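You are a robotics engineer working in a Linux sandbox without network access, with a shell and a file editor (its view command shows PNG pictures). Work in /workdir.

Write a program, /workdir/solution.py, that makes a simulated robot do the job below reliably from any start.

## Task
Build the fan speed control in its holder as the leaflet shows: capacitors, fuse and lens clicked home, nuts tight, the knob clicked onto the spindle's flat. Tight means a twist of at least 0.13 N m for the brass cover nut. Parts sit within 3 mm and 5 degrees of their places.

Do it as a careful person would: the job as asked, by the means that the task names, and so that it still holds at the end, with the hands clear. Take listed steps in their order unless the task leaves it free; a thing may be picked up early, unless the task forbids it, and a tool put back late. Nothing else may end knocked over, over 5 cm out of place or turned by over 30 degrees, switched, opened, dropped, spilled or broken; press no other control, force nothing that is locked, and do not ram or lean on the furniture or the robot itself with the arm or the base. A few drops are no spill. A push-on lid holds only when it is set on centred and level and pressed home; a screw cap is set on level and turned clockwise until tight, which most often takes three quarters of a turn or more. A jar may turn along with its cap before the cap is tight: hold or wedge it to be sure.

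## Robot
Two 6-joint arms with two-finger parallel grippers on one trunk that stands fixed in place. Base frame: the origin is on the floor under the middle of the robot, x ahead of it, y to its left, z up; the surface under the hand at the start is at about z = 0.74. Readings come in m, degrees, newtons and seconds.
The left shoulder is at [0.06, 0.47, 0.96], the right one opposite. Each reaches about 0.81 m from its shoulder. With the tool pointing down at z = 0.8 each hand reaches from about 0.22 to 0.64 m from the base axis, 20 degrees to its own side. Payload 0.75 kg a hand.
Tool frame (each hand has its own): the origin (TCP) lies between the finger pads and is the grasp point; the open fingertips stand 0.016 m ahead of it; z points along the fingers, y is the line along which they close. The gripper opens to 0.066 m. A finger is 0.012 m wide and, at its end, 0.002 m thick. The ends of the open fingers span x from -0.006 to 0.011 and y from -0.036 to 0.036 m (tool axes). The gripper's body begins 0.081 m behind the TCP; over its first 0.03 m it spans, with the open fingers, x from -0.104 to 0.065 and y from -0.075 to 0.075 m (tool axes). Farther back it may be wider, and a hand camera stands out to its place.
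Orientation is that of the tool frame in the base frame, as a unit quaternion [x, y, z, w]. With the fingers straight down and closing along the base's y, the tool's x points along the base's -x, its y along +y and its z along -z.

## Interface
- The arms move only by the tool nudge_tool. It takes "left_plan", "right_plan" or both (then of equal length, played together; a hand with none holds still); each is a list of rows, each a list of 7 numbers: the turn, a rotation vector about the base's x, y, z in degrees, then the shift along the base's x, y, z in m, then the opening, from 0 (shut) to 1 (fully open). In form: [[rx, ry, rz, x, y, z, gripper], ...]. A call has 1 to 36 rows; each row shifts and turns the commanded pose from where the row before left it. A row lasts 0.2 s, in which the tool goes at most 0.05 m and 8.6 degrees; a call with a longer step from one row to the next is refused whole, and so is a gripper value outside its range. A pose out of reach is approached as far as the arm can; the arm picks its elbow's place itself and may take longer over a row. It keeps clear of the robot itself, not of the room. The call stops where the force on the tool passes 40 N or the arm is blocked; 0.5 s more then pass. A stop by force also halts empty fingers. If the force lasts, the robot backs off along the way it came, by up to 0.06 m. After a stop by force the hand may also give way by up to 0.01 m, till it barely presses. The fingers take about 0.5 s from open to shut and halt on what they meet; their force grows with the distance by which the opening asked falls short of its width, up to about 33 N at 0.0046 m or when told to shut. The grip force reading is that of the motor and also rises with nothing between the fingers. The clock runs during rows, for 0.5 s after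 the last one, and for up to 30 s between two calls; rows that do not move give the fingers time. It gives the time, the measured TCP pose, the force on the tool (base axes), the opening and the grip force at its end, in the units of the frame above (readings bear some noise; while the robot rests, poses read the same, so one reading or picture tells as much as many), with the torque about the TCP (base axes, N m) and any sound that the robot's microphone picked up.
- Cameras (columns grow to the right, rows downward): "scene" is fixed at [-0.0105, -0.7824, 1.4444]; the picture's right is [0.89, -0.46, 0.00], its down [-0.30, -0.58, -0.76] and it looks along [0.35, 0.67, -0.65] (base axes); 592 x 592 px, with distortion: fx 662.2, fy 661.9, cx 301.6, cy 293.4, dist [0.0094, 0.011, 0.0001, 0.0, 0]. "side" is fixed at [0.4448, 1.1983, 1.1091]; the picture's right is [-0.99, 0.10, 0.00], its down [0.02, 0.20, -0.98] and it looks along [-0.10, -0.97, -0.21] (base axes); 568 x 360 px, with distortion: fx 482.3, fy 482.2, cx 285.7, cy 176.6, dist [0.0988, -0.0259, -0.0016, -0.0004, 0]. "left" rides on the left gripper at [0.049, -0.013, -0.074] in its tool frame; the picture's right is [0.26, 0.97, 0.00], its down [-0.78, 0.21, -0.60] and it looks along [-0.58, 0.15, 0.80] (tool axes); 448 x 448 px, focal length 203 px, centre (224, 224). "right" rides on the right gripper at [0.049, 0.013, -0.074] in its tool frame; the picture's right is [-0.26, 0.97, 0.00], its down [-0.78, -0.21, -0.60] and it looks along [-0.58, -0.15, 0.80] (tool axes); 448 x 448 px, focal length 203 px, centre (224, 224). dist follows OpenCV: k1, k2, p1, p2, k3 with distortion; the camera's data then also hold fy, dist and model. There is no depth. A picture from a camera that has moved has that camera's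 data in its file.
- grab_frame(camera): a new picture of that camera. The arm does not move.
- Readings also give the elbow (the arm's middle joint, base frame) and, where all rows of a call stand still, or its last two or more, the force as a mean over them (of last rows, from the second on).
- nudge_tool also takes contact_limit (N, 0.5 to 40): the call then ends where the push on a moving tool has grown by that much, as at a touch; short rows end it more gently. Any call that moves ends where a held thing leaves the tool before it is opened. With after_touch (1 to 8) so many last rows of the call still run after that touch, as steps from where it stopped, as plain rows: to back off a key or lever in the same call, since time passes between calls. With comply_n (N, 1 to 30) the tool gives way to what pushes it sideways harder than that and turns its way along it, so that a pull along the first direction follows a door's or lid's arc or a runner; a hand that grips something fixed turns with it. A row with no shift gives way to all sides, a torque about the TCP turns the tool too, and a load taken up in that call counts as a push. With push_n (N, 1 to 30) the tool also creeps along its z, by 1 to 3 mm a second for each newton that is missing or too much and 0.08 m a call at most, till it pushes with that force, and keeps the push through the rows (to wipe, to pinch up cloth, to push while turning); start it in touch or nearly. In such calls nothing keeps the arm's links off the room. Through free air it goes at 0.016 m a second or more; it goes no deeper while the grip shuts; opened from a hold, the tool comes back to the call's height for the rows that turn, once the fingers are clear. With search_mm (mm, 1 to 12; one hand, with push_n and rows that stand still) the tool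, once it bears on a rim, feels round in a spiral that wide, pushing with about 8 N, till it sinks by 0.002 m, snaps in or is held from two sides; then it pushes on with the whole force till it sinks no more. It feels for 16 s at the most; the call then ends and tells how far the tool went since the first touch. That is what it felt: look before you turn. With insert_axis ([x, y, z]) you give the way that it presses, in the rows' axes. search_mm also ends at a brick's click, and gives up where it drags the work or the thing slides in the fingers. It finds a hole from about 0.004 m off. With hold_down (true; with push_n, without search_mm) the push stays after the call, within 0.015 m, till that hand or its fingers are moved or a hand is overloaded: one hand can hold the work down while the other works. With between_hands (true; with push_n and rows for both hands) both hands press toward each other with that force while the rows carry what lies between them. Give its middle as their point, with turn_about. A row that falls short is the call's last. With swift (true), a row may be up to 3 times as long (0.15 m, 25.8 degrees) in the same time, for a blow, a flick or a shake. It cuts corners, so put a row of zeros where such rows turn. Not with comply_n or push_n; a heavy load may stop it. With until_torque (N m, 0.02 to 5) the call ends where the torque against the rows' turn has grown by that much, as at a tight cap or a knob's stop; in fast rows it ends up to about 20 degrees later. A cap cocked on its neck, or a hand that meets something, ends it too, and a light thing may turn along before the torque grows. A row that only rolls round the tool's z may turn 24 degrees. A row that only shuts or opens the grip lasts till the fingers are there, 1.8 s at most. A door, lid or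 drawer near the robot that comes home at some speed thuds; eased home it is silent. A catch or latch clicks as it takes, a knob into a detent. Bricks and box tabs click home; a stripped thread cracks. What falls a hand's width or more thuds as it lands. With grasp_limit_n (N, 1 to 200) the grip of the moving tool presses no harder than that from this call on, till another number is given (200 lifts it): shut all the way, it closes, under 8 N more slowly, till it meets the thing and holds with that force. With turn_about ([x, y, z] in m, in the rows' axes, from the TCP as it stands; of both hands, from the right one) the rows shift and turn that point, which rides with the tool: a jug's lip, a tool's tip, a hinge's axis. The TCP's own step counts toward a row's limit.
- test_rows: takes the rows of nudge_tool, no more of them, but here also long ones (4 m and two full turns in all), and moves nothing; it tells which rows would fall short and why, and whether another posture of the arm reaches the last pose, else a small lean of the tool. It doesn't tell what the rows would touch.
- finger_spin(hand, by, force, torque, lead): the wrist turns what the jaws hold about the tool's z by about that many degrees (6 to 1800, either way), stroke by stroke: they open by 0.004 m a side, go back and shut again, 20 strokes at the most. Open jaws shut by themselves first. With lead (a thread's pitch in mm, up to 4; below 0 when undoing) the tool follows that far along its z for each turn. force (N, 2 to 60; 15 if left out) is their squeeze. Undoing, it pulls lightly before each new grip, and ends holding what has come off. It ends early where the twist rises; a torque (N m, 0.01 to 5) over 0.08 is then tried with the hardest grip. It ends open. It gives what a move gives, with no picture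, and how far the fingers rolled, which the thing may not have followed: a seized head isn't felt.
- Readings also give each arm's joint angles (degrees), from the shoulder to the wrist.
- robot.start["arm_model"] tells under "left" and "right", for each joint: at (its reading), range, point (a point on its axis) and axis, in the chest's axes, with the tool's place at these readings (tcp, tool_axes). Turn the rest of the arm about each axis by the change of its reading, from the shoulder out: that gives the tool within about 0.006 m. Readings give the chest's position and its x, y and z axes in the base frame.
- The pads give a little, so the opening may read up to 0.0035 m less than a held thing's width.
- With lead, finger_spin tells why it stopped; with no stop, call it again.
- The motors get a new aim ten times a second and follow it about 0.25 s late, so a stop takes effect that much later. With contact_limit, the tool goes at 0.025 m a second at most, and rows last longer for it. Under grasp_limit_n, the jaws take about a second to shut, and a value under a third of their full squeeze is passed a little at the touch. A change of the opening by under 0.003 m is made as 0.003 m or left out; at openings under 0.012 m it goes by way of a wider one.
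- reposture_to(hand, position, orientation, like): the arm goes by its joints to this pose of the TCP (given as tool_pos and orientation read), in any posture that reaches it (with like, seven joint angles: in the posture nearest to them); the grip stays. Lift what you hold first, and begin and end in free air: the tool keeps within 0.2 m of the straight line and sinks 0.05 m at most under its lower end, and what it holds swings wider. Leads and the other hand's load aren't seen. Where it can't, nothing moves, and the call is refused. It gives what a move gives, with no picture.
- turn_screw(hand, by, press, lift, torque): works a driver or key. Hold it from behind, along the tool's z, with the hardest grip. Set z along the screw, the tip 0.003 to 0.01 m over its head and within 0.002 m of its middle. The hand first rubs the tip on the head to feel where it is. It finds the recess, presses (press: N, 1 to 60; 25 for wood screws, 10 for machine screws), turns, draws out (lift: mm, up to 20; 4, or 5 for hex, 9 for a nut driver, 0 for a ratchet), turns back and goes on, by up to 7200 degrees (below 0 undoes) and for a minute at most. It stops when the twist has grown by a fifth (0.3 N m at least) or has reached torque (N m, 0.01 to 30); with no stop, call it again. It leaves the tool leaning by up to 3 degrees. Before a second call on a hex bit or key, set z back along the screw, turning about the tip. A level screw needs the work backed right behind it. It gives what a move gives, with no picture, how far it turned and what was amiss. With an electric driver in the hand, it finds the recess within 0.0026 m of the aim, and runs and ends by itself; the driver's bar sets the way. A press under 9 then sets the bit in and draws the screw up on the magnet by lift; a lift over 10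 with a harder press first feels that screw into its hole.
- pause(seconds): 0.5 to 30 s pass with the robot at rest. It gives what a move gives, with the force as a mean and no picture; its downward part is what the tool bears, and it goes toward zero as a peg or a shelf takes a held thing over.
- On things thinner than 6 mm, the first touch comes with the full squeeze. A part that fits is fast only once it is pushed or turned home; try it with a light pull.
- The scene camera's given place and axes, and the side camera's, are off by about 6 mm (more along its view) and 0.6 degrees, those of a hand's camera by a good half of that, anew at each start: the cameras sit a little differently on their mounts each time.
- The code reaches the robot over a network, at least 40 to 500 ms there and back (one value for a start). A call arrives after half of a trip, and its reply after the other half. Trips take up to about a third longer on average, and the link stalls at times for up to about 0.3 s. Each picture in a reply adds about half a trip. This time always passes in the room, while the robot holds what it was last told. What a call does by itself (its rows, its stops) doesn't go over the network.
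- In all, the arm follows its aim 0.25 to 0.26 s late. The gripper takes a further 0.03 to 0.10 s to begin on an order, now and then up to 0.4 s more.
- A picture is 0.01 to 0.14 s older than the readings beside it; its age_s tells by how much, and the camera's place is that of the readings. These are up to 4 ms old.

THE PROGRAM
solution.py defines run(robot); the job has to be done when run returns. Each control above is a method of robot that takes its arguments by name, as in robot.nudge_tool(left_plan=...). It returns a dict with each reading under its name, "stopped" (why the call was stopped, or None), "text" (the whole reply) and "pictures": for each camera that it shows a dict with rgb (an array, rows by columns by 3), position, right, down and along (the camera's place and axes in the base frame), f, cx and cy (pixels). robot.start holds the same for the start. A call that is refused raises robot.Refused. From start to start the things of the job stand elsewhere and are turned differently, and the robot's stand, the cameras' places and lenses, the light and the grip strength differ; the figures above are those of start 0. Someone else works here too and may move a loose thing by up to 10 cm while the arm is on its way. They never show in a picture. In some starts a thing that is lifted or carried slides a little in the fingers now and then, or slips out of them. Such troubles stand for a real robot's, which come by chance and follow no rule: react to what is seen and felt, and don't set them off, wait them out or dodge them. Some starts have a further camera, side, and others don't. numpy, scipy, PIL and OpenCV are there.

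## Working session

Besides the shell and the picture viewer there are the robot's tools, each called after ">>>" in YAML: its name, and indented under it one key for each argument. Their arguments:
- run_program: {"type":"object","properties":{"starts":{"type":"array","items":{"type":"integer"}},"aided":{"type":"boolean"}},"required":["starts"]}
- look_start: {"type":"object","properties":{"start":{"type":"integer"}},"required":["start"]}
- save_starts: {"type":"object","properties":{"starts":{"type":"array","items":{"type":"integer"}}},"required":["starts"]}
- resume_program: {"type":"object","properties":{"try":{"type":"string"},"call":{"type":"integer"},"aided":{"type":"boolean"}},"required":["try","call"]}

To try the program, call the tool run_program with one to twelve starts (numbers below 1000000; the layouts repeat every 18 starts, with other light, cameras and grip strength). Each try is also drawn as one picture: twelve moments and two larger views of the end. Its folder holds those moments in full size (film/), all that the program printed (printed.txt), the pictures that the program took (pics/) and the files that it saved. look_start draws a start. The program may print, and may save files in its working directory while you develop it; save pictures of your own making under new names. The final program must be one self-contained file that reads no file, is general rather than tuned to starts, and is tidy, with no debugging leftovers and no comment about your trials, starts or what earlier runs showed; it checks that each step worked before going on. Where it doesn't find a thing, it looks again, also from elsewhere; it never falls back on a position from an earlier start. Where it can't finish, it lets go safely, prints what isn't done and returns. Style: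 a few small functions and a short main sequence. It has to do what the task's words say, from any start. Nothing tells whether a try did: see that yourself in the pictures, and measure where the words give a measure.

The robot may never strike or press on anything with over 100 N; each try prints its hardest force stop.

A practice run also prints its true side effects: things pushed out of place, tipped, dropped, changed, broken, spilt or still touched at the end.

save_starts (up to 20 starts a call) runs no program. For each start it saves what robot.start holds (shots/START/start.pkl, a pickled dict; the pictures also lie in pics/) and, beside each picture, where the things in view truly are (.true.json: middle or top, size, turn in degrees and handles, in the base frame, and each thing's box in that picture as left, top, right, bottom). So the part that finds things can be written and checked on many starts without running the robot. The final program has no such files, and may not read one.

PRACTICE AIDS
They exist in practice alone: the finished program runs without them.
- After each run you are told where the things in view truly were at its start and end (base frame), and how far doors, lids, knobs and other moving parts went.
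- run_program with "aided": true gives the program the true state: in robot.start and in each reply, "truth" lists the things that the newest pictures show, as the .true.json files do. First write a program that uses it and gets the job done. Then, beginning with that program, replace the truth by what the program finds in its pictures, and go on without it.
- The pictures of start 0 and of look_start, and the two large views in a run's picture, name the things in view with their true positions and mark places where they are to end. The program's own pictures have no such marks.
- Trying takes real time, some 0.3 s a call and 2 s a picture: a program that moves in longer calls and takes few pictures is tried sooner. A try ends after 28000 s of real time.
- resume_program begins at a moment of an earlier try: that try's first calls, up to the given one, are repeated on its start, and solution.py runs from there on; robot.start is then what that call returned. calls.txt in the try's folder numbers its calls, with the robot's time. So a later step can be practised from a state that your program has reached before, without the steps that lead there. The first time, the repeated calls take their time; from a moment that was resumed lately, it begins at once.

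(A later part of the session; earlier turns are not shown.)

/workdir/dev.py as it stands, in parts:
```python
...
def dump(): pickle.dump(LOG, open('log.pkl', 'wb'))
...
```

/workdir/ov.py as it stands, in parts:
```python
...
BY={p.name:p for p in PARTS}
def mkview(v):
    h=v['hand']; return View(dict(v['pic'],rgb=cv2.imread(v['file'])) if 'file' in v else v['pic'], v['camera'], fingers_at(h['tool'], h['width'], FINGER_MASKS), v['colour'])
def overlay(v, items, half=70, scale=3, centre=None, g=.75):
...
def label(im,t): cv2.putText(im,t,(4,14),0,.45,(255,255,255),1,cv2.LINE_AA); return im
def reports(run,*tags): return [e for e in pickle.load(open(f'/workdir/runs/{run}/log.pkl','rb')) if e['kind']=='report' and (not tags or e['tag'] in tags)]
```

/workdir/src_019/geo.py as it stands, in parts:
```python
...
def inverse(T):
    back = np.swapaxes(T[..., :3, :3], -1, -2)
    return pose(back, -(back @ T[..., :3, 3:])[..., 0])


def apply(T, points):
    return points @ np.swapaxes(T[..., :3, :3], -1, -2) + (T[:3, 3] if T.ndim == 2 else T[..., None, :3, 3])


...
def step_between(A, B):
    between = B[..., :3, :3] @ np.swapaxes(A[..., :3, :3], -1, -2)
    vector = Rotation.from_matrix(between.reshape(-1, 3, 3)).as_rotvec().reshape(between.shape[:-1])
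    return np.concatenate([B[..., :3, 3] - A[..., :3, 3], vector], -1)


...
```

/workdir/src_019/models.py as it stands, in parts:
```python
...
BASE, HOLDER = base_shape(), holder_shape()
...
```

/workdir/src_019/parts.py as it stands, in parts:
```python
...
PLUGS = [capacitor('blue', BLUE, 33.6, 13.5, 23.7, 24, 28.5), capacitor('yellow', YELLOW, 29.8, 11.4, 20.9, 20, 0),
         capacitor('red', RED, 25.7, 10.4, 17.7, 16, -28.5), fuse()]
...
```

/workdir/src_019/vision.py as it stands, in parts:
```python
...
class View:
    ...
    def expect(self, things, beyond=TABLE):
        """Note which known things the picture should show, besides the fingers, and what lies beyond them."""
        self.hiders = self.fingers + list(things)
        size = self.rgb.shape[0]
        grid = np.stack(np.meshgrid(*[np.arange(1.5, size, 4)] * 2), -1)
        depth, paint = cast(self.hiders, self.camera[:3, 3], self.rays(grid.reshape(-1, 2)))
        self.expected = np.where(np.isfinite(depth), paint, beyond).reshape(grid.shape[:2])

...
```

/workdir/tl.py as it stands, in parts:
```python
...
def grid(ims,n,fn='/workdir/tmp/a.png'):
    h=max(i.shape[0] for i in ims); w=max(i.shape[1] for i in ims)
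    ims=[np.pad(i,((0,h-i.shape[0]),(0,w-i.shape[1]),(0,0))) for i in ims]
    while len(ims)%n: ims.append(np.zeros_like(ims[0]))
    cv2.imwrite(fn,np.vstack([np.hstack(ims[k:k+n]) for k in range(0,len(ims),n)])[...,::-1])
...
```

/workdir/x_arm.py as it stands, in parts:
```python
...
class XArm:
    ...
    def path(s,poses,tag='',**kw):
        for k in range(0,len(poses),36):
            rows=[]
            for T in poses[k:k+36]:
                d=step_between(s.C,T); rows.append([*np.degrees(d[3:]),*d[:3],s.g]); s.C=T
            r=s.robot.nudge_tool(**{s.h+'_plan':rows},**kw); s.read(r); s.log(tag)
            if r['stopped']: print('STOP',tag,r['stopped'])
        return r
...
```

```bash
cd /workdir; awk '$1+0>=560 && $1+0<=1215' runs/019_start13/printed.txt | grep -v -E "stroke" | cut -c1-150 | sed 's/  */ /g' | head -120; cat ov.py; cat tl.py
```

```text
 569 inspect yellow capacitor 3 0.58 0.5
 569 carry yellow capacitor left 11.4 h-91 t45 low h-86 t45 top True
 587 approach yellow capacitor 0.74 [ 0.02 0.85 -0.34 -0.02 -0. -1.19]
 597 gripped 10.7 11.4
 600 load yellow capacitor 1 [0.62 0.73 0.78] [ 0.24 0.16 0.12 -0.03 -0. 0.12]
 612 load yellow capacitor 0 [0.6 0.6 0.62] [ 0. 0. 0. -0. -0. -0.]
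 612 assembly 0.68 [-0.01 0.01 -0.69 0.05 0. -0.31]
 620 load yellow capacitor 0 [0.61 0.61 0.64] [ 0. 0. 0. -0. -0. 0.]
 620 assembly 0.63 [ 0.58 -0.75 -0.67 0.08 0.03 0.2 ]
 626 peck [0. 0.] [-0.15 -1.06 6.38 -1.85 -0.24 -0.11] [-2.7 1.9 7.7]
 628 press 8 6.37 [-4. 4.6 12.4]
 630 press 15 6.18 [-7.5 6.8 21.5]
 637 peck [-0. 0.] [ 0.05 -1.52 6.26 -1.55 -0.13 -0.07] [-13.2 8.2 7.7]
 642 peck [ 0. -0.] [ 1.94 1.29 6.93 -1.38 -0.33 0.43] [-7.1 3.4 6.8]
 648 peck [0.43 0.56] [ 1.77 1.29 6.83 -1.38 -0.47 -0.01] [-6.8 3.2 7.6]
 653 peck [-0.89 -0.16] [-0.45 -0.47 7.96 -1.96 -0.04 -0.44] [-6.6 4.5 8. ]
 655 press 8 6.73 [-7.3 4.7 11.8]
 657 press 15 6.35 [-5.3 3.9 18.4]
 664 peck [ 0.93 -0.59] [-0.1 -1.45 6.3 -1.87 -0.03 0.08] [-1.7 1.7 6.3]
 670 peck [-0.34 1.26] [-0.42 1.11 6.74 -0.9 0.04 -0.25] [-2.1 3.2 5.7]
 672 press 8 6.27 [ 1.9 0.7 11.8]
 674 press 15 6.39 [-0.4 1.1 18.3]
 681 peck [-0.69 -1.33] [-0.6 -1.18 7.98 -2.07 0.06 -0.32] [-10.4 7.2 6.6]
 683 press 8 6.25 [-5.3 3.9 12.6]
 686 press 15 6.36 [ 3.1 -0.6 17.4]
 693 peck [1.6 0.58] [ 1.56 0.75 6.93 -1.1 -0.25 0.29] [-5.3 3.6 5.8]
 695 press 8 6.95 [ 4.1 -1.7 10.8]
 697 press 15 7.07 [ 4.1 -0.4 19.1]
 704 peck [-1.76 0.73] [-0.98 1.57 7.22 -1.05 0.31 -0.38] [-2.6 2.2 6.2]
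 706 press 8 6.23 [2.3 0.1 9.1]
 709 press 15 6.34 [-5.4 3.9 17.9]
 714 load yellow capacitor 0 [0.63 0.63 0.64] [-0. 0. -0. -0. -0. 0.]
 714 assembly 0.67 [ 0.41 -0.31 -0.51 0.05 0.01 0.51]
 726 load yellow capacitor 0 [0.58 0.58 0.61] [ 0. 0. 0. -0. -0. 0.]
 726 assembly 0.63 [ 0.46 -0.3 -0.98 0.07 0.04 0.48]
 731 peck [0. 0.] [-1.55 -1.75 6.34 0.01 -0.2 0.35] [ 5.5 -2.2 8. ]
 737 peck [-0. 0.] [-0.33 -1.82 8.25 0.43 -0.44 0.01] [-5.6 3.3 7.7]
 742 peck [ 0. -0.] [-0.34 -0.77 7.92 0.78 -0.6 0.24] [ 6. -1.5 7.1]
 744 press 8 8.01 [-1. 1.8 12.9]
 746 press 15 6.47 [-2.9 0.9 17.2]
 753 peck [0.73 0.95] [-0.23 1.63 7.4 1.61 -0.78 -0.01] [-7. 3.7 6.2]
 755 press 8 7.38 [-8.1 6.4 13.4]
 758 press 15 6.58 [-5.7 3.1 17.7]
 765 peck [-1.38 -0.24] [-1.15 -0.28 7.46 0.88 -0.22 -0.23] [-3. 1.6 7.8]
 767 press 8 6.75 [0. 0.6 9.6]
 769 press 15 6.24 [-1. 0.4 18.9]
 776 peck [ 1.35 -0.86] [-0.51 -1.7 7.91 0.87 -0.79 -0.02] [-9. 4.7 6.8]
 782 peck [-0.47 1.74] [-0.51 5.64 1.87 2.49 -0.36 0.34] [ 2.6 -1.2 3.3]
 784 lowered 7.5 1.81 [-7.5 4.1 6.1]
 786 lowered 8.5 1.64 [-12.5 9. 7.4]
 788 press 8 1.65 [-9.8 6.9 12.4]
 790 press 15 1.56 [-7.7 5.8 17.9]
 792 press 19 0.88 [-5.6 2.8 19.6]
 794 press 23 0.79 [ 7.6 -3. 24.8]
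 796 press 27 0.87 [ 6.9 -2.7 27.6]
 804 peck [-0.92 -1.77] [ 3.26 0.49 6.25 1.45 -1.13 0.58] [ 1.4 -0.9 5.5]
 806 lowered 7.5 6.25 [0.5 1. 6.6]
 811 peck [2.07 0.75] [ 3.15 0.98 6.2 1.91 -0.95 0.77] [-11.1 7.2 5.8]
 813 lowered 7.5 6.12 [-2. 1.3 6.8]
 816 press 8 6.37 [-6.8 4.7 11.1]
 818 press 15 6.37 [-1.6 0.4 19. ]
 825 peck [-2.22 0.92] [-1.2 1.45 7.83 1.87 -0.61 -0.23] [2.1 0. 5.1]
 827 press 8 6.1 [-1.5 1.2 9. ]
 829 press 15 5.99 [-1.1 0.6 15.2]
 837 peck [ 1.1 -2.36] [ 0.7 -1.79 6.85 0.78 -0.87 -0.01] [-9.7 5.9 4.7]
 839 press 8 6.82 [-1.4 1.2 11.1]
 841 press 15 6.95 [ 6. -2.9 16.6]
 848 peck [0.84 2.67] [ 3.64 7.94 1.96 1.85 -0.44 0.21] [-2.8 1.3 2.6]
 850 lowered 7.5 1.35 [ 0.3 -0.4 1.6]
 852 lowered 8.5 0.57 [-10.4 7.1 4.9]
 854 press 8 0.57 [3.3 0. 8.9]
 856 press 15 0.8 [ 2.1 -0.9 15.9]
 859 press 19 0.91 [-5.7 2.2 18.7]
 861 press 23 0.82 [ 3.3 -1.4 23.2]
 863 press 27 0.84 [-2.6 1.8 27.3]
 870 peck [-2.6 -1.5] [-3.08 -2.21 6.5 1.14 -0.28 -0.72] [-6.9 3.8 5.1]
 872 press 8 6.66 [ 1.9 0. 10. ]
 874 press 15 0.31 [-1.1 -1.7 17.4]
 876 press 19 0.32 [ 1. -1.2 17.5]
 878 press 23 0.41 [-5. 2.7 19.5]
 881 press 27 0.43 [-1. 0. 24.1]
 885 SETBACK the yellow capacitor does not go home
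 885 CK 298 setback
 906 put [ 0.82 -0.77 -0.26 0.08 0.17 -0.3 ]
 926 inspect yellow capacitor 3 0.69 0.54
 926 carry yellow capacitor left 11.4 h31 t38 top h-87 t53 low True
 938 approach yellow capacitor 0.73 [-0.56 -0.59 -0.01 0.01 -0. -0.44]
 947 gripped 10.7 11.4
 950 load yellow capacitor 1 [0.55 0.7 0.72] [ 0.41 0.02 0.21 0.17 -0. 0.17]
 958 load yellow capacitor 0 [0.56 0.58 0.59] [-0. -0. 0. 0. -0. -0.]
 958 assembly 0.61 [ 0.23 -0.85 -0.33 -0.04 0.02 0.62]
 970 load yellow capacitor 0 [0.55 0.62 0.62] [-0. -0. -0. 0. -0. -0.]
 970 assembly 0.62 [ 0.14 -0.28 -0.22 -0.09 0.03 0.34]
 976 peck [0. 0.] [ 1.78 -2.12 6.08 0.04 -0.66 0.49] [-8.4 4.6 6.6]
 981 peck [-0. 0.] [-1.04 -0.64 5.65 0.45 -0.64 0.1 ] [-4.9 4.3 5.5]
 983 press 8 5.64 [-5.3 4.6 13.2]
 986 press 15 5.73 [-0.9 0.8 16.7]
 993 peck [ 0. -0.] [-0.3 0.14 7.39 0.45 -0.81 0.22] [-10. 6.5 6.8]
 995 press 8 6.07 [-4. 2.6 11.2]
 997 press 15 5.54 [ 4.8 -0.6 16.9]
 1004 peck [0.43 0.56] [-0.5 -0.74 7.09 0.49 -0.84 0.19] [0.8 1. 6.4]
 1010 peck [-0.89 -0.16] [-1.06 1.96 6.11 0.71 -0.38 0.42] [-7.7 6.8 7.3]
 1015 peck [ 0.93 -0.59] [ 0.15 -0.97 7.25 0.5 -0.72 -0.1 ] [-5.9 4.3 7.3]
 1017 press 8 5.88 [ 3.1 -0.8 9.2]
 1019 press 15 5.48 [-0.4 1.5 17.2]
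 1026 peck [-0.34 1.26] [-0.92 0.99 7.55 0.92 -0.93 0.1 ] [-6. 3.2 6.1]
 1028 press 8 5.42 [-1.7 0.3 9.5]
 1030 press 15 5.42 [ 5.1 -2.2 16.7]
 1038 peck [-0.69 -1.33] [-0.87 0.03 6.86 0.6 -0.41 -0.2 ] [-10.7 5.6 7. ]
 1043 peck [1.6 0.58] [ 1.31 1.52 5.89 1.07 -0.76 0.51] [-7.2 3.9 6.1]
 1045 lowered 7.5 6.13 [-10.1 6. 7.9]
 1047 press 8 6.25 [-6.6 3.5 12.7]
 1049 press 15 6.37 [-5.2 1.9 18.6]
 1057 peck [-1.76 0.73] [-0.92 2.08 6.62 0.91 -0.48 -0.12] [-10.1 6.6 6.6]
 1060 load yellow capacitor 0 [0.55 0.58 0.62] [-0. 0. -0. 0. -0. 0.]
 1060 assembly 0.62 [ 0.14 -0.66 -0.38 -0.06 0.03 0.93]
 1072 load yellow capacitor 0 [0.51 0.58 0.61] [-0. -0. -0. 0. -0. -0.]
 1072 assembly 0.62 [ 0.2 -0.37 -0.33 -0.1 0.04 0.57]
 1078 peck [0. 0.] [ 1.04 -0.23 6.02 -0.01 -0.56 0.28] [-6.1 4.3 4.6]
 1080 press 8 6.01 [-9. 6.4 11.1]
import pickle, numpy as np, sys, cv2
exec(open('/workdir/solution.py').read().split('import pickle, time')[0])
from tl import grid, gam, up
BY={p.name:p for p in PARTS}
def mkview(v):
    h=v['hand']; return View(dict(v['pic'],rgb=cv2.imread(v['file'])) if 'file' in v else v['pic'], v['camera'], fingers_at(h['tool'], h['width'], FINGER_MASKS), v['colour'])
def overlay(v, items, half=70, scale=3, centre=None, g=.75):
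    view=mkview(v) if isinstance(v,dict) else v
    c=view.project(apply(items[0][1], items[0][0].middle) if centre is None else centre)
    x0,y0=np.clip(np.int32(c-half),0,448-2*half)
    im=up(gam(np.uint8(view.rgb),g)[y0:y0+2*half,x0:x0+2*half],scale).copy()
    for (shape,T),col in zip(items,((0,255,255),(255,0,255),(0,255,0),(255,128,0))):
        for p in seen_edges(view,shape,T)[1]:
            cv2.circle(im,tuple(np.int32(((p-[x0,y0]+.5)*scale-.5)*16)),14,col,-1,cv2.LINE_AA,4)
    return im
def label(im,t): cv2.putText(im,t,(4,14),0,.45,(255,255,255),1,cv2.LINE_AA); return im
def reports(run,*tags): return [e for e in pickle.load(open(f'/workdir/runs/{run}/log.pkl','rb')) if e['kind']=='report' and (not tags or e['tag'] in tags)]
import pickle,cv2,numpy as np,glob
np.set_printoptions(suppress=True,linewidth=200,precision=4)
def load(run): return pickle.load(open(glob.glob(f'/workdir/runs/{run}*/log.pkl')[0],'rb'))
def pics(run,tag=None): return [e for e in load(run) if e['kind']=='pic' and (tag is None or e['tag']==tag)]
def grid(ims,n,fn='/workdir/tmp/a.png'):
    h=max(i.shape[0] for i in ims); w=max(i.shape[1] for i in ims)
    ims=[np.pad(i,((0,h-i.shape[0]),(0,w-i.shape[1]),(0,0))) for i in ims]
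    while len(ims)%n: ims.append(np.zeros_like(ims[0]))
    cv2.imwrite(fn,np.vstack([np.hstack(ims[k:k+n]) for k in range(0,len(ims),n)])[...,::-1])
def up(im,s): return cv2.resize(im,None,fx=s,fy=s,interpolation=cv2.INTER_CUBIC)
def gam(im,g=0.7): return (255*(im/255.)**g).astype(np.uint8)
```

```bash
cd /workdir; cat > tmp/y1.py <<'E'
from ov import *
R=[e for e in reports('019_start13','load','assembly') if 600<=e['t']<=1000]
ims=[]
for e in R:
    if e['tag']=='load' and e['t'] in (612,620) or True:
        pass
L=[e for e in R if e['tag']=='load'][:6]
A=[e for e in R if e['tag']=='assembly']
for e in L[1:5]:
    a=min(A,key=lambda a:abs(a['t']-e['t']))
    p=BY['yellow capacitor']
    v=mkview(e['views'][0]); v.expect([(p.shape,e['T'])])
    im=overlay(v,[(BASE,a['T'])],half=90,scale=3,centre=apply(e['T'],p.shape.middle))
    v.expect([])
    im2=overlay(v,[(p.shape,e['T'])],half=90,scale=3,centre=apply(e['T'],p.shape.middle))
    ims+=[label(np.maximum(im,im2),'%d'%e['t'])]
    print(e['t'], truth:=[ (t['name'],t['centre'],t['yaw'],t.get('tilt')) for t in (e['views'][0]['truth'] if isinstance(e['views'][0]['truth'],list) else e['views'][0]['truth']['things']) if 'yellow' in t['name'] or 'base' in t['name'] or 'blue' in t['name']])
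    print('   believed', apply(e['T'],p.shape.middle).round(4), 'base', a['T'][:3,3].round(4))
grid(ims,2)
E
./py tmp/y1.py
```

```text
619.8 [('yellow film capacitor', [0.564, 0.022, 0.782], -88.0, 2), ('blue film capacitor', [0.593, 0.022, 0.776], 90.0, 0), ('speed control base', [0.566, -0.021, 0.779], -90.0, 0)]
   believed [0.5648 0.0281 0.7815] base [ 0.566  -0.0145  0.7588]
714.2 [('yellow film capacitor', [0.566, 0.021, 0.807], -89.0, 2), ('blue film capacitor', [0.592, 0.023, 0.776], 91.0, 0), ('speed control base', [0.565, -0.02, 0.779], -89.0, 0)]
   believed [0.566  0.0274 0.8073] base [ 0.5658 -0.014   0.759 ]
725.5 [('yellow film capacitor', [0.563, 0.02, 0.782], -88.0, 2), ('blue film capacitor', [0.593, 0.022, 0.776], 91.0, 0), ('speed control base', [0.565, -0.02, 0.779], -89.0, 0)]
   believed [0.5638 0.0262 0.781 ] base [ 0.5658 -0.014   0.7585]
949.5 [('yellow film capacitor', [0.449, 0.201, 0.793], 108.0, 90), ('blue film capacitor', [0.593, 0.022, 0.776], 90.0, 0), ('speed control base', [0.565, -0.02, 0.779], -90.0, 0)]
   believed [0.4479 0.2053 0.7929] base [ 0.5656 -0.0146  0.7592]
```

View /workdir/tmp/a.png

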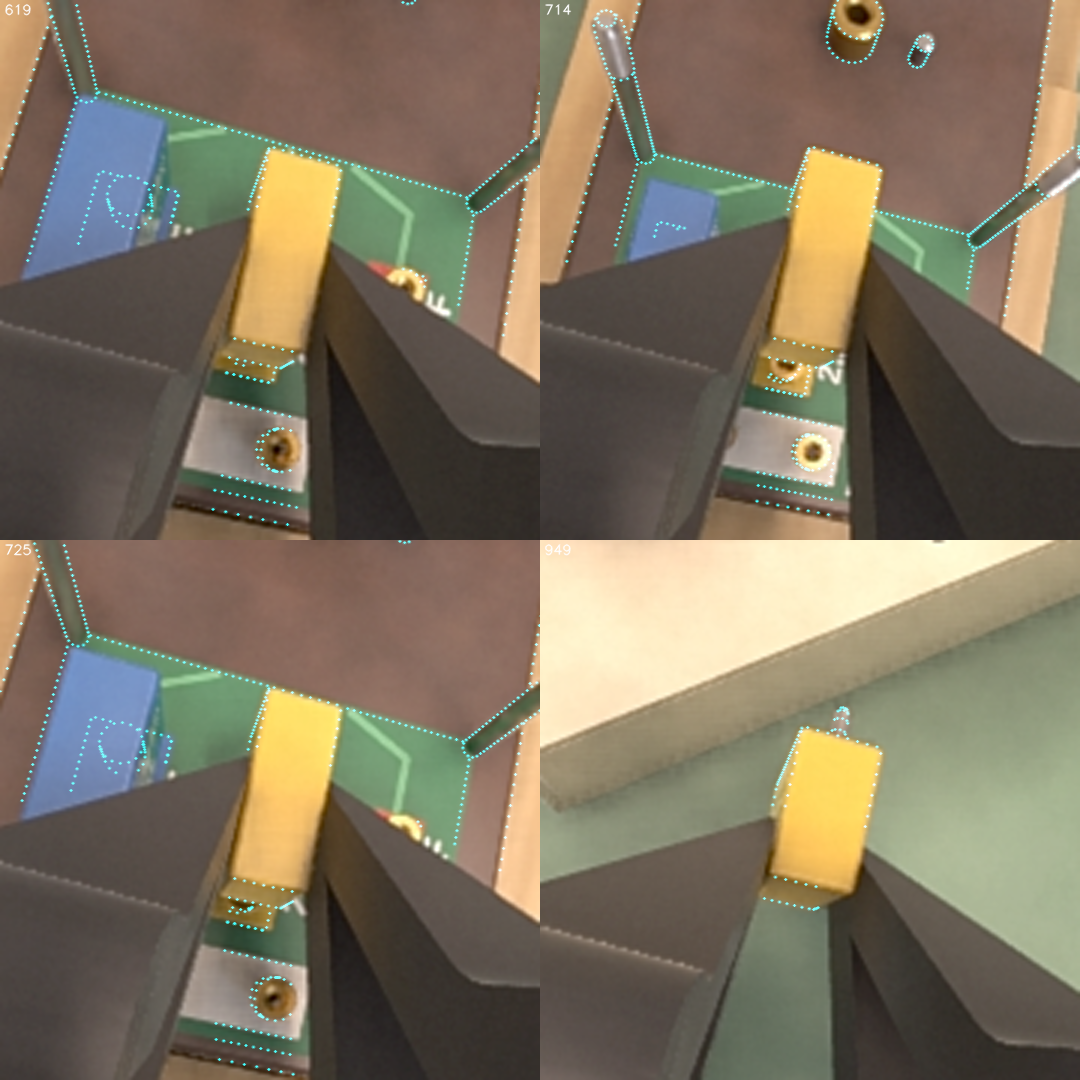

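```bash
cd /workdir; cat tmp/e1.py; ./py tmp/e1.py 2>&1 | tail -70
```

```text
import glob,re
for f in sorted(glob.glob('runs/017_start*/printed.txt')):
    cur=None
    for l in open(f):
        w=l.split()
        if len(w)<2: continue
        if w[1]=='carry' and w[-1]=='True' and w[2] in('blue','yellow','red','fuse'): cur=[f[14:16],w[0],' '.join(w[2:3]+w[-9:-1]),0,[]]
        elif cur and w[1]=='peck': cur[3]+=1; h=re.findall(r'\[(.*?)\]',l)[1].split(); cur[4].append('|%.1f'%float(h[2]))
        elif cur and w[1]=='press': cur[4].append('%s:%.1f'%(w[2],float(w[3])))
        elif cur and w[1]=='SOUND': cur[4].append('SNAP')
        elif cur and w[1] in('CK',): print(*cur[:4],' '.join(cur[4])[:130]); cur=None
0/ 323 blue right 33.6 h90 t53 low h-0 t38 top 1 |4.6 8:2.8 SNAP 15:-0.6
0/ 586 yellow left 11.4 h-168 t37 low h-90 t52 top 7 |7.8 8:7.8 15:7.6 |7.3 8:7.3 15:7.3 |7.3 8:7.2 15:7.2 |7.2 8:7.0 15:6.8 |7.0 8:6.9 15:6.7 |7.3 8:7.0 15:6.9 |7.3 8:5.5 SNAP 15:2.3
0/ 872 red right 25.7 h120 t38 top h-0 t52 low 2 |5.0 |5.4 8:4.4 15:2.4 SNAP 19:-0.1
0/ 1033 fuse left 33.7 h-120 t45 low h-90 t45 top 6 |8.1 |8.6 |8.9 |8.9 |8.6 8:8.6 15:8.2 |8.7 8:7.4 SNAP 15:2.5
1/ 298 blue left 33.6 h-92 t53 low h0 t38 top 3 |6.9 |6.1 |6.3 8:3.2 SNAP 15:0.6
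1/ 484 yellow left 11.4 h-1 t53 low h-90 t38 top 3 |5.8 |5.7 8:4.8 15:4.6 |6.6 8:4.7 SNAP 15:0.1
1/ 645 red left 25.7 h-14 t38 low h0 t52 top 2 |4.6 8:4.5 15:4.2 |5.6 8:4.1 15:3.4 19:3.2 SNAP 23:-1.0
1/ 833 fuse left 25.6 h-91 t53 low h-90 t38 top 3 |3.5 8:3.2 15:2.9 19:1.3 23:-0.2 27:-1.4 |4.3 |4.2 8:3.0 15:2.6 SNAP 19:-1.8
12 294 blue right 33.6 h-44 t46 low h0 t45 top 2 |6.4 |7.2 8:6.1 15:5.0 SNAP
12 413 yellow right 11.4 h-37 t45 low h88 t45 top 0 
12 533 yellow right 11.4 h89 t38 top h88 t53 low 20 |2.4 8:1.8 15:1.9 19:1.6 23:1.5 27:1.3 |0.7 8:1.0 15:1.0 19:1.0 23:0.9 27:1.0 |6.1 |6.4 8:6.4 15:6.3 |6.0 8:5.6 15:5.5 |6.6 8:5.3 
12 825 yellow right 11.4 h-60 t45 low h88 t45 top 3 |5.0 8:4.6 15:4.6 |5.4 |5.0 8:4.1 SNAP 15:-0.1
12 923 red right 25.7 h18 t37 top h0 t52 low 3 |6.0 |5.6 |5.9 8:3.8 SNAP 15:0.1
12 1221 fuse left 25.6 h-106 t37 top h-90 t52 low 11 |7.2 |5.6 |6.0 8:5.4 15:5.0 |5.9 8:5.1 15:4.8 |6.0 8:4.8 15:4.6 |6.2 8:5.1 15:4.7 |5.9 |6.4 |5.8 |6.0 8:5.8 15:5.3 |6.9 8:4.0 SNAP
16 305 blue left 33.6 h1 t53 low h0 t38 top 5 |6.0 |6.1 |6.5 |6.1 8:5.2 15:4.9 |6.2 8:3.2 SNAP 15:-0.3
16 506 yellow right 11.4 h60 t45 low h90 t45 top 3 |7.4 |6.7 8:6.7 15:6.5 |6.7 8:5.8 SNAP 15:1.1
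16 603 red right 25.7 h117 t37 low h0 t52 top 3 |8.1 |8.0 8:7.6 15:7.6 |8.0 8:7.2 SNAP 15:3.0
16 839 fuse left 33.7 h45 t37 top h-90 t52 low 2 |5.6 |5.5 8:4.5 15:2.2 SNAP 19:-0.3
3/ 308 blue right 33.6 h135 t45 low h1 t45 top 1 |6.0 8:5.5 SNAP 15:0.7
3/ 467 yellow right 11.4 h-165 t45 low h91 t45 top 3 |5.3 |5.2 |5.2 8:3.3 SNAP 15:-0.9
3/ 553 red right 25.7 h-155 t37 top h1 t52 low 2 |5.1 |5.3 8:4.4 SNAP 15:-0.2
3/ 698 fuse left 25.6 h-89 t53 low h-89 t38 top 20 |6.3 |6.5 |7.1 8:5.5 15:5.3 |6.4 8:5.7 15:5.5 |6.3 8:6.1 15:5.9 |6.2 8:6.0 15:5.8 |0.9 8:0.9 15:0.9 19:0.8 23:0.7 27:0.5 |6.4 8:6.
3/ 1078 fuse left 25.6 h-90 t53 low h-89 t38 top 6 |5.3 8:5.1 15:5.0 |5.2 |5.1 8:4.8 15:4.7 |5.0 |5.2 8:4.8 15:4.7 |5.1 8:4.7 SNAP 15:-0.3
4/ 296 blue left 33.6 h-90 t52 low h0 t38 top 1 |6.0 8:5.6 SNAP 15:0.7
4/ 476 yellow right 11.4 h1 t45 low h90 t45 top 3 |6.2 |6.8 |7.4 8:5.5 SNAP 15:0.8
4/ 564 red left 25.7 h41 t38 low h0 t52 top 5 |5.8 8:5.2 15:5.2 |5.6 8:4.7 15:4.6 |5.8 |5.9 8:5.4 15:5.3 |6.0 8:3.9 SNAP 15:0.3
4/ 772 fuse left 33.7 h-104 t45 low h-90 t45 top 6 |4.6 |5.8 |6.8 |6.3 8:5.9 15:5.9 |5.9 8:5.2 15:5.1 |5.5 8:3.5 SNAP 15:0.2
8/ 223 blue right 33.6 h125 t53 low h-0 t38 top 1 |4.6 8:3.5 15:3.2 SNAP 19:-1.3
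8/ 450 yellow left 11.4 h4 t38 low h-90 t52 top 24 |6.8 8:6.6 15:6.5 |7.2 |6.7 8:6.5 15:6.4 |6.6 8:6.4 15:6.2 |7.1 8:6.6 15:6.4 |6.4 |7.1 |6.9 8:6.8 15:6.7 |7.0 |8.4 8:6.8 15:6.4 |7
8/ 750 yellow left 11.4 h45 t30 top h-90 t60 low 2 |5.8 |5.6 8:5.0 15:2.2 SNAP 19:-0.3
8/ 831 red right 25.7 h-118 t38 low h-0 t52 top 5 |5.5 |5.7 |6.3 8:5.4 15:5.1 |5.8 |5.9 8:4.8 15:2.8 SNAP 19:0.2
8/ 1007 fuse left 33.7 h-90 t54 low h-90 t45 top 1 |6.6 8:4.6 SNAP 15:1.6
```

```bash
cd /workdir; cat > tmp/y2.py <<'E'
from ov import *
np.set_printoptions(suppress=True,linewidth=200,precision=2)
run=sys.argv[1]; a,b=float(sys.argv[2]),float(sys.argv[3]); p=BY[sys.argv[4]]
LOG=pickle.load(open(f'runs/{run}/log.pkl','rb'))
load=None;last=None
for e in LOG:
    if e['kind']=='report' and e['tag']=='load': load=inverse(e['views'][0]['hand']['tool'])@e['T']
    if e['kind']=='report' and e['tag']=='assembly': home=e['T']@p.place
    if e['kind']=='move' and a<=e['t']<=b and load is not None:
        T=e['T']@load
        H=min((home@t for t in p.twins),key=lambda H:np.linalg.norm(step_between(H,T)[3:]))
        print('%6.1f'%e['t'],step_between(H,T)*np.repeat([1e3,57.3],3),'q',e['q'],'lead',e['aim']-e['q'],e['F'])
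E
./py tmp/y2.py 019_start13 612 700 'yellow capacitor'
```

```text
 614.0 [-0.75  1.26 22.99  0.21 -1.24  1.47] q [ -30.22   64.64   40.97  -45.23   58.35 -100.24] lead [ 0.22 -2.2  -0.83 -0.44 -0.2   0.49] [13.5 -8.5 -4.5]
 616.5 [-2.86  4.59  8.9   0.57 -0.98  1.66] q [-30.12  65.05  42.76 -45.9   56.99 -98.81] lead [ 0.12  0.53 -2.61 -0.47  0.46 -0.1 ] [-7.1  2.9  2.6]
 619.8 [ 0.03 -0.36  8.16 -1.22 -1.8   2.03] q [-30.13  65.55  42.88 -48.26  55.47 -96.81] lead [ 0.14  0.48 -2.73 -0.08  0.72 -0.31] [-8.8  5.4  3.6]
 625.5 [-0.15 -1.06  6.38 -1.85 -1.63  1.33] q [-30.06  66.23  42.15 -49.04  55.75 -96.35] lead [ 0.06  0.76 -1.91  0.38  0.06 -0.5 ] [-2.7  1.9  7.7]
 627.6 [-0.13 -0.91  6.37 -1.95 -1.32  1.65] q [-30.02  66.19  42.28 -49.21  55.69 -96.61] lead [ 0.03  1.61 -1.53  0.97  0.2  -0.23] [-4.   4.6 12.4]
 629.6 [-0.06 -0.96  6.18 -2.1  -1.01  1.61] q [-29.94  66.53  41.71 -49.3   56.14 -96.85] lead [-0.06  2.31 -0.3   1.58 -0.14  0.01] [-7.5  6.8 21.5]
 631.7 [ 0.07 -1.43  6.18 -1.86 -1.57  1.18] q [-30.05  66.55  41.54 -48.92  56.1  -96.53] lead [ 0.05  0.07 -1.52  0.08 -0.33 -0.31] [-9.9  6.8  7.9]
 637.0 [ 0.05 -1.52  6.26 -1.55 -1.53  1.36] q [-30.15  66.5   41.46 -48.42  56.06 -97.12] lead [ 0.15  0.44 -1.21  0.04 -0.21  0.06] [-13.2   8.2   7.7]
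 642.4 [ 1.94  1.29  6.93 -1.37 -1.73  1.86] q [-29.96  65.98  42.3  -48.33  55.51 -97.05] lead [-0.04  0.89 -2.06  0.32  0.44 -0.29] [-7.1  3.4  6.8]
 647.6 [ 1.77  1.29  6.83 -1.38 -1.87  1.42] q [-29.92  66.17  41.94 -48.31  55.86 -96.72] lead [-0.08  0.7  -1.7   0.24  0.23 -0.44] [-6.8  3.2  7.6]
 652.9 [-0.45 -0.47  7.96 -1.96 -1.44  1.  ] q [-29.92  66.26  41.82 -49.09  56.4  -96.32] lead [-0.07  0.7  -1.58  0.44  0.08 -0.48] [-6.6  4.5  8. ]
 655.0 [-0.52 -0.62  6.73 -1.79 -1.3   1.27] q [-30.    66.33  41.83 -48.88  56.21 -96.73] lead [ 0.01  1.44 -1.08  0.65  0.35 -0.07] [-7.3  4.7 11.8]
 657.0 [-0.71 -0.58  6.35 -2.05 -1.31  0.96] q [-29.9   66.52  41.67 -49.27  56.45 -96.2 ] lead [-0.09  2.29 -0.27  1.57  0.22 -0.6 ] [-5.3  3.9 18.4]
 659.1 [-0.42 -1.03  6.06 -2.   -1.3   1.09] q [-29.96  66.63  41.48 -49.14  56.39 -96.46] lead [-0.04 -0.03 -1.47  0.3   0.05 -0.34] [ 2.7 -0.3  3.2]
 664.4 [-0.1  -1.45  6.3  -1.87 -1.42  1.51] q [-30.08  66.35  41.94 -49.    55.81 -96.73] lead [ 0.09  0.65 -1.69  0.24  0.21 -0.13] [-1.7  1.7  6.3]
 669.7 [-0.42  1.11  6.74 -0.9  -1.36  1.18] q [-30.05  66.24  41.53 -47.59  56.58 -97.62] lead [ 0.06  0.53 -1.28 -0.02 -0.09 -0.  ] [-2.1  3.2  5.7]
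 671.8 [-0.47  0.94  6.27 -1.31 -1.28  1.27] q [-29.98  66.23  41.88 -48.27  56.35 -97.11] lead [-0.02  1.35 -1.12  1.06  0.24 -0.52] [ 1.9  0.7 11.8]
 673.8 [-0.55  0.73  6.39 -1.49 -1.24  1.2 ] q [-29.94  66.29  41.81 -48.51  56.43 -96.92] lead [-0.06  2.31 -0.41  1.83  0.26 -0.71] [-0.4  1.1 18.3]
 676.0 [-0.51  0.23  6.83 -0.74 -1.31  1.1 ] q [-30.15  66.51  40.88 -47.2   56.89 -98.12] lead [ 0.16 -0.11 -0.87 -0.59 -0.43  0.5 ] [-5.4  3.7  4.1]
 681.3 [-0.6  -1.18  7.98 -2.07 -1.33  1.11] q [-29.97  66.32  41.76 -49.21  56.35 -96.44] lead [-0.03  0.68 -1.52  0.37 -0.09 -0.45] [-10.4   7.2   6.6]
 683.4 [-0.62 -1.39  6.25 -2.   -1.14  1.19] q [-29.99  66.66  41.36 -49.1   56.46 -96.73] lead [-0.01  1.15 -0.61  0.68 -0.12 -0.16] [-5.3  3.9 12.6]
 685.5 [-0.85 -1.11  6.36 -2.24 -1.21  1.27] q [-29.94  66.37  42.09 -49.62  56.08 -96.16] lead [-0.06  2.48 -0.68  1.73  0.36 -0.74] [ 3.1 -0.6 17.4]
 687.6 [-0.69 -1.31  6.18 -2.21 -1.32  1.35] q [-29.98  66.32  42.21 -49.59  55.87 -96.13] lead [-0.01  0.32 -2.2   0.57  0.34 -0.76] [ 2.  -0.2  3.5]
 692.9 [ 1.56  0.75  6.93 -1.1  -1.65  1.72] q [-30.06  66.18  41.74 -47.81  55.87 -97.59] lead [ 0.06  0.65 -1.5  -0.05  0.01 -0.06] [-5.3  3.6  5.8]
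 695.0 [ 1.61  0.83  6.95 -1.56 -1.29  1.99] q [-29.93  66.18  41.97 -48.51  55.8  -97.41] lead [-0.07  1.47 -1.22  1.06  0.18 -0.24] [ 4.1 -1.7 10.8]
 697.0 [ 1.59  0.85  7.07 -1.77 -1.11  1.82] q [-29.83  66.41  41.58 -48.74  56.2  -97.32] lead [-0.17  2.27 -0.18  1.81 -0.11 -0.33] [ 4.1 -0.4 19.1]
 699.1 [ 2.65  0.22  6.9  -1.66 -1.34  2.19] q [-29.94  66.4   41.59 -48.51  55.72 -97.62] lead [-0.05  0.06 -1.58  0.47  0.12 -0.03] [ 8.  -4.   4.3]
```

```bash
cd /workdir; grep -l "search_mm" -r . --include=*.py --include=calls.txt --include=printed.txt 2>/dev/null | head -20; ls runs | awk -F_ '{print $1}' | uniq -c | tr '\n' ' '
```

```text
./tmp/e11.py
./runs/013_start4/solution.py
./runs/013_start1/solution.py
./runs/013_start0/solution.py
      1 002       1 003       1 004       4 005       2 006       1 007       2 008       1 009      10 010       3 011       2 012       3 013       1 014       3 015       8 016       8 017      12 018      12 019       1 020       1 021       1 022       1 023       1 024 
```

```bash
cd /workdir; cat > tmp/y3.py <<'E'
from ov import *
import glob,re,os
np.set_printoptions(suppress=True,linewidth=200,precision=1)
rows=[]
for d in sorted(glob.glob('runs/01[789]_start*')):
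    if not os.path.exists(d+'/log.pkl'): continue
    LOG=pickle.load(open(d+'/log.pkl','rb'))
    ev=[]
    for l in open(d+'/printed.txt'):
        w=l.split()
        if len(w)>1 and w[0].isdigit() and w[1] in('peck','press','SOUND','lowered'): ev.append((float(w[0]),w[1],l))
    load=None;p=None;moves=[];hv=0
    for e in LOG:
        if e['kind']=='report' and e['tag']=='load': load=inverse(e['views'][0]['hand']['tool'])@e['T']; p=BY[e['part']]; hv+=1
        if e['kind']=='report' and e['tag']=='assembly' and p: home=e['T']@p.place
        if e['kind']=='move' and p in PLUGS and load is not None and 'home' in globals() and e.get('load'):
            T=e['T']@load
            H=min((home@t for t in p.twins),key=lambda H:np.linalg.norm(step_between(H,T)[3:]))
            moves.append((e['t'],p.name,e['h'],step_between(H,T)*np.repeat([1e3,57.3],3),hv,T[:3,:3].T@e['T'][:3,:3],e['T']))
    ts=np.array([m[0] for m in moves])
    pecks=[]
    for t,k,l in ev:
        if len(ts)==0: break
        m=moves[np.abs(ts-t).argmin()]
        if abs(m[0]-t)>.7: continue
        if k=='peck': pecks.append(dict(run=d[5:],t=t,name=m[1],side=m[2],hv=m[4],pos=[m[3]],snap=False,tool=m[6]))
        elif pecks and k in('press','lowered'): pecks[-1]['pos'].append(m[3])
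        elif pecks and k=='SOUND' and 'snap' in l: pecks[-1]['snap']=True
    rows+=pecks
pickle.dump(rows,open('tmp/pecks.pkl','wb'))
for r in rows:
    if r['snap']:
        n=sum(o['run']==r['run'] and o['name']==r['name'] for o in rows)
        z=r['tool'][:3,2]
        print(r['run'],r['name'][:6],r['side'][0],'h%4.0f'%np.degrees(np.arctan2(z[1],z[0])),'top' if r['tool'][2,0]>0 else 'low','n',n,'first',r['pos'][0],'end',r['pos'][-1])
E
./py tmp/y3.py
```

```text
017_start0 blue c r h   1 top n 1 first [ 1.  -0.3  4.6  0.4 -0.6  0. ] end [ 1.1 -0.8 -0.6 -0.  -0.6  0.4]
017_start0 yellow l h -89 top n 7 first [-0.1  0.8  7.3  0.3 -1.1  0.2] end [-0.2  1.6  2.3  0.6 -0.7  0.4]
017_start0 red ca r h   0 low n 2 first [ 0.8 -0.6  5.4  0.3 -0.6 -0.3] end [ 0.7 -0.6 -0.1  0.  -0.4  0.1]
017_start0 fuse l h -89 top n 6 first [ 1.2  0.   8.7  1.3 -0.4  0.4] end [ 0.6  1.3  2.5  1.5 -0.1  0.5]
017_start1 blue c l h  -0 top n 3 first [ 0.1  0.2  6.3 -0.4 -0.2 -0.1] end [ 0.1  0.4  0.6 -0.1 -0.2 -0.2]
017_start1 yellow l h -88 top n 3 first [-0.  -0.5  6.6 -0.5 -0.5  0.1] end [-0.2  0.9  0.2 -0.3 -0.2  0. ]
017_start1 red ca l h   1 top n 2 first [ 0.5 -0.7  5.6 -0.4 -0.2  0.1] end [ 0.1  0.2 -1.   0.5 -0.  -0.3]
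017_start1 fuse l h -89 top n 3 first [ 0.6 -0.5  4.1 -1.  -0.   0.1] end [ 0.9 -0.2 -1.8 -1.   0.3  0.3]
017_start12 blue c r h   0 top n 2 first [-0.5  0.8  7.2 -0.1 -0.3 -0.1] end [-0.3 -0.3  5.  -0.3 -0.5 -0.4]
017_start12 yellow r h  87 top n 23 first [-0.8  0.2  5.   0.3 -2.7 -0.2] end [-1.1 -0.4 -0.1  0.3 -2.5 -0.3]
017_start12 red ca r h   1 low n 3 first [-0.  -0.2  5.9  0.8  0.4  0. ] end [ 0.2 -1.   0.1  0.2  0.5  0.3]
017_start12 fuse l h -89 low n 11 first [ 1.1 -0.6  6.9 -0.4 -0.8  0.2] end [ 0.7  0.   0.1 -0.3 -0.1  0.7]
017_start16 blue c l h   1 top n 5 first [-0.6  0.1  6.2  0.3 -0.5  0.3] end [-1.4  0.5 -0.3  0.6 -0.3  0.1]
017_start16 yellow r h  90 top n 3 first [-0.3  0.3  6.7 -0.5 -0.4  0.1] end [-0.6 -1.6  1.2 -0.4  0.1 -0.2]
017_start16 red ca r h   0 top n 3 first [ 1.2  0.1  8.   0.5 -0.3 -0.1] end [ 0.6 -0.1  3.   0.1 -0.3  0.5]
017_start16 fuse l h -90 low n 2 first [ 0.5  0.2  5.6 -0.2 -0.2  0. ] end [ 0.5  1.  -0.3 -0.   0.1  0.3]
017_start3 blue c r h   1 top n 1 first [ 0.4 -0.3  6.1  0.4 -0.5 -0. ] end [ 0.  -0.9  0.7  0.2 -0.2  0.3]
017_start3 yellow r h  91 top n 3 first [-1.1  0.2  5.2 -0.5  0.2  0.3] end [-1.   0.1 -0.9 -0.7  0.1  0.1]
017_start3 red ca r h   1 low n 2 first [ 1.1 -0.4  5.3  0.3 -0.1  0. ] end [ 0.4 -0.2 -0.2  0.1  0.1  0.5]
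017_start3 fuse l h -88 top n 26 first [ 0.1 -0.7  5.1 -0.3 -0.9  0.2] end [-0.6 -0.1 -0.3 -0.1 -0.6  0.3]
017_start4 blue c l h  -1 top n 1 first [ 0.4 -0.7  6.  -0.6 -0.2 -0.2] end [ 0.   0.5  0.7 -0.2 -0.1 -0.2]
017_start4 yellow r h  90 top n 3 first [-0.2  0.4  7.4 -0.2 -0.2  0.3] end [-0.3 -1.3  0.8 -0.4  0.2 -0. ]
017_start4 red ca l h   1 top n 5 first [-0.3  0.6  6.  -0.2 -0.6  0. ] end [-0.1  1.   0.3  0.2 -0.3 -0.4]
017_start4 fuse l h -88 top n 6 first [ 0.6 -0.7  5.5  0.9 -1.   0.2] end [ 0.1 -0.5  0.2  1.  -0.7  0.3]
017_start8 blue c r h   0 top n 1 first [ 0.7  0.7  4.6  0.3 -0.2  0. ] end [ 0.4 -0.7 -1.3 -0.3 -0.1  0.2]
017_start8 yellow l h -90 low n 26 first [ 0.1 -0.6  5.6 -0.4 -0.5  0.1] end [-0.   0.8 -0.3 -0.1  0.2  0.5]
017_start8 red ca r h  -0 top n 5 first [-0.4 -0.7  5.9  0.2 -0.6 -0.1] end [-0.4 -0.5  0.2 -0.3 -0.5  0.3]
017_start8 fuse l h -90 top n 1 first [ 0.8 -0.9  6.6 -0.4  0.  -0.1] end [ 0.7 -0.6  1.6 -0.2  0.2 -0. ]
019_start1 blue c l h   1 top n 1 first [ 0.5 -1.1  5.8 -0.  -1.1 -0.2] end [ 0.7 -0.3 -0.1  0.3 -1.1 -0.4]
019_start1 yellow l h -89 top n 3 first [ 0.4 -0.5  6.2 -0.4 -0.1  0.1] end [-0.5  0.8  0.8 -0.2 -0.  -0. ]
019_start1 red ca l h   1 low n 26 first [-0.   0.2  7.   0.2 -0.7  0.3] end [-0.5 -0.3 -0.8  0.4 -0.3 -0.1]
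019_start1 fuse l h -89 top n 3 first [ 0.  -0.9  5.9 -0.1 -0.2 -0. ] end [-0.4 -0.6  0.8 -0.1  0.2 -0.1]
019_start10 blue c r h   0 top n 2 first [ 0.4  0.2  5.8  0.6  0.1 -0. ] end [ 0.2 -1.1  0.2  0.2  0.2 -0. ]
019_start10 yellow r h  89 top n 2 first [ 0.1  0.6  5.7  0.3 -0.1 -0.4] end [-0.2 -0.3  0.3  0.3  0.1 -0.5]
019_start10 red ca r h  -1 top n 4 first [ 0.1  0.1  6.8  0.  -0.7  0.1] end [-0.   0.   1.3 -0.3 -0.6  0.6]
019_start10 fuse l h -91 top n 3 first [-0.   0.5  6.6 -0.1  0.3 -0.3] end [-0.5  0.7  1.3 -0.2  0.5 -0.2]
019_start11 blue c l h   1 top n 5 first [-0.5 -0.   8.1  0.5 -0.5  0.1] end [-0.4 -0.1  5.1  0.6 -0.5  0.2]
019_start11 yellow l h -88 top n 9 first [ 1.7  1.   7.6  1.7 -1.7  0.2] end [ 0.2  0.5  1.9  1.9 -0.8  0.5]
019_start11 red ca r h   0 top n 1 first [ 0.3 -0.3  5.8  0.3 -0.4 -0.3] end [ 0.4  0.   0.8 -0.1 -0.3  0.3]
019_start11 fuse l h -88 top n 7 first [ 0.5  1.7  6.4 -0.2 -1.1  0.2] end [ 0.5  4.5 -0.9 -0.1 -0.3  0.8]
019_start13 blue c l h  -1 top n 5 first [-0.9  0.6  7.2 -0.6  0.1 -1.1] end [-1.   1.2  2.2 -0.4 -0.  -1.2]
019_start14 blue c r h  -3 top n 8 first [-0.7 -0.8  9.  -0.7 -0.5 -0.3] end [-0.7 -0.2  4.  -0.5 -0.6  0.1]
019_start14 yellow r h  88 top n 1 first [ 0.   0.3  6.5  1.3 -0.2  0.1] end [ 0.3 -0.1  5.5  1.4 -0.1 -0.3]
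019_start14 red ca r h  -2 top n 3 first [ 1.1 -0.1  8.4  0.4 -0.4 -0.2] end [ 0.9  0.1  3.7 -0.  -0.3  0.3]
019_start14 fuse l h -92 top n 2 first [ 1.1  0.4  6.8 -0.2  0.4 -0.3] end [ 0.4  1.2  1.2  0.1  0.9 -0.3]
019_start15 blue c l h -90 top n 5 first [-0.7  0.3  8.4 -0.1 -0.1  0.1] end [-0.9  1.8  3.5  0.   0.4  0.4]
019_start15 yellow l h -90 top n 4 first [ 0.   0.3  7.6  0.6  0.  -0.3] end [-0.3  0.8  2.6  0.6  0.3  0. ]
019_start15 red ca r h   1 top n 5 first [ 0.3 -0.3  6.   1.   0.2  0.1] end [-0.1 -1.5  0.5  0.2  0.3  0.5]
019_start17 blue c r h  -0 top n 1 first [ 0.6  1.   6.   0.5 -0.6  0.2] end [ 0.6 -0.2  0.   0.  -0.6  0.2]
019_start17 yellow r h  89 top n 1 first [ 0.8  0.8  6.8  0.4 -0.2 -0.1] end [ 1.  -0.3  0.9  0.4  0.4 -0.4]
019_start17 red ca r h   0 top n 5 first [-0.7  0.8  6.1  1.1  0.5  0.4] end [-1.3  0.2  0.8  0.6  0.7  0.5]
019_start17 fuse l h -88 low n 17 first [-0.4  2.   6.2 -0.5 -1.8  1.7] end [-1.   1.8  0.5 -0.3 -1.3  2. ]
019_start2 blue c l h   2 top n 12 first [-0.4 -0.3  5.6  0.4  0.8  0.3] end [-0.8  1.4  0.2  0.9  0.8  0.1]
019_start2 yellow l h -89 top n 2 first [-0.4 -0.1  5.7 -0.9  0.2 -0.4] end [-0.2  0.2  1.  -0.7  0.3 -0.2]
019_start2 red ca l h   2 top n 3 first [-0.5  1.1  7.1  0.4 -1.1  0.3] end [-0.4  0.5  1.4  0.5 -0.8  0.1]
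019_start2 fuse l h -88 top n 6 first [ 0.7  0.2  6.2  0.7 -0.3 -0. ] end [0.6 0.5 0.9 0.7 0.1 0.4]
019_start5 blue c r h  -2 top n 3 first [ 1.   0.2  7.6  0.1 -0.7 -0.4] end [ 1.1  0.2  6.8 -0.3 -0.8 -0.2]
019_start5 yellow l h -91 top n 5 first [-1.2  0.3  7.4  0.2 -0.6  0. ] end [-1.3  1.7  1.7  0.2  0.2  0.5]
019_start5 red ca l h  -1 top n 3 first [-0.6  0.1  6.8 -0.2 -0.7  0.2] end [-0.5  0.   1.4  0.1 -0.6 -0.3]
019_start5 fuse l h -92 top n 3 first [ 0.2 -0.3  7.8 -1.   0.1 -0.4] end [-0.2  0.2  2.7 -0.9  0.5 -0. ]
019_start6 blue c r h   1 top n 2 first [ 0.3  0.2  5.6 -0.3 -0.1 -0.1] end [ 0.3 -1.5  0.9 -0.6 -0.2 -0.1]
019_start6 yellow r h  90 low n 5 first [-0.  -0.3  5.  -0.5 -0.6 -0.3] end [-0.6 -1.2 -0.4 -0.6 -0.1 -0.6]
019_start6 red ca r h   1 low n 2 first [ 0.6  0.1  5.8  0.3 -0.5 -0.1] end [ 0.5 -1.   0.5 -0.2 -0.5 -0.1]
019_start6 fuse l h -89 top n 2 first [ 0.8  0.6  6.2 -0.2  0.1 -0.1] end [ 0.3  1.   1.  -0.2  0.4 -0. ]
019_start7 blue c l h   0 top n 2 first [ 0.5 -0.7  6.7 -0.2 -0.2 -0.1] end [-0.1  0.6  0.2  0.4 -0.2 -0.1]
019_start7 yellow l h -89 top n 3 first [-0.8 -0.9  6.5 -0.5 -0.5  0. ] end [-1.1  0.7  1.4 -0.1  0.   0.2]
019_start7 red ca l h  -0 top n 4 first [-0.4 -0.2  6.9 -0.7  0.   0.1] end [-0.4  0.5  1.2  0.   0.1 -0.2]
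019_start7 fuse l h -89 top n 5 first [ 0.6  1.6  7.2  0.2 -0.2  0.1] end [ 1.   1.7  1.9 -0.1  0.4  0.4]
019_start9 blue c l h -90 top n 5 first [-0.9  1.   7.8  1.3 -0.9 -0.1] end [-1.2  1.8  2.5  1.3 -0.6  0.3]
019_start9 yellow l h -91 top n 1 first [ 0.2 -0.3  5.3 -0.6  0.2 -0.3] end [-0.3  0.   0.  -0.6  0.6 -0.1]
019_start9 red ca l h  -1 top n 1 first [ 0.6 -0.3  5.2 -0.2  0.  -0.2] end [ 0.5 -0.7 -0.6 -0.2  0.3 -0.5]
019_start9 fuse l h -90 top n 2 first [ 0.6 -0.3  3.4 -0.3  0.2 -0.1] end [-0.9 -0.6 -2.8 -0.7  0.8  0.1]
```

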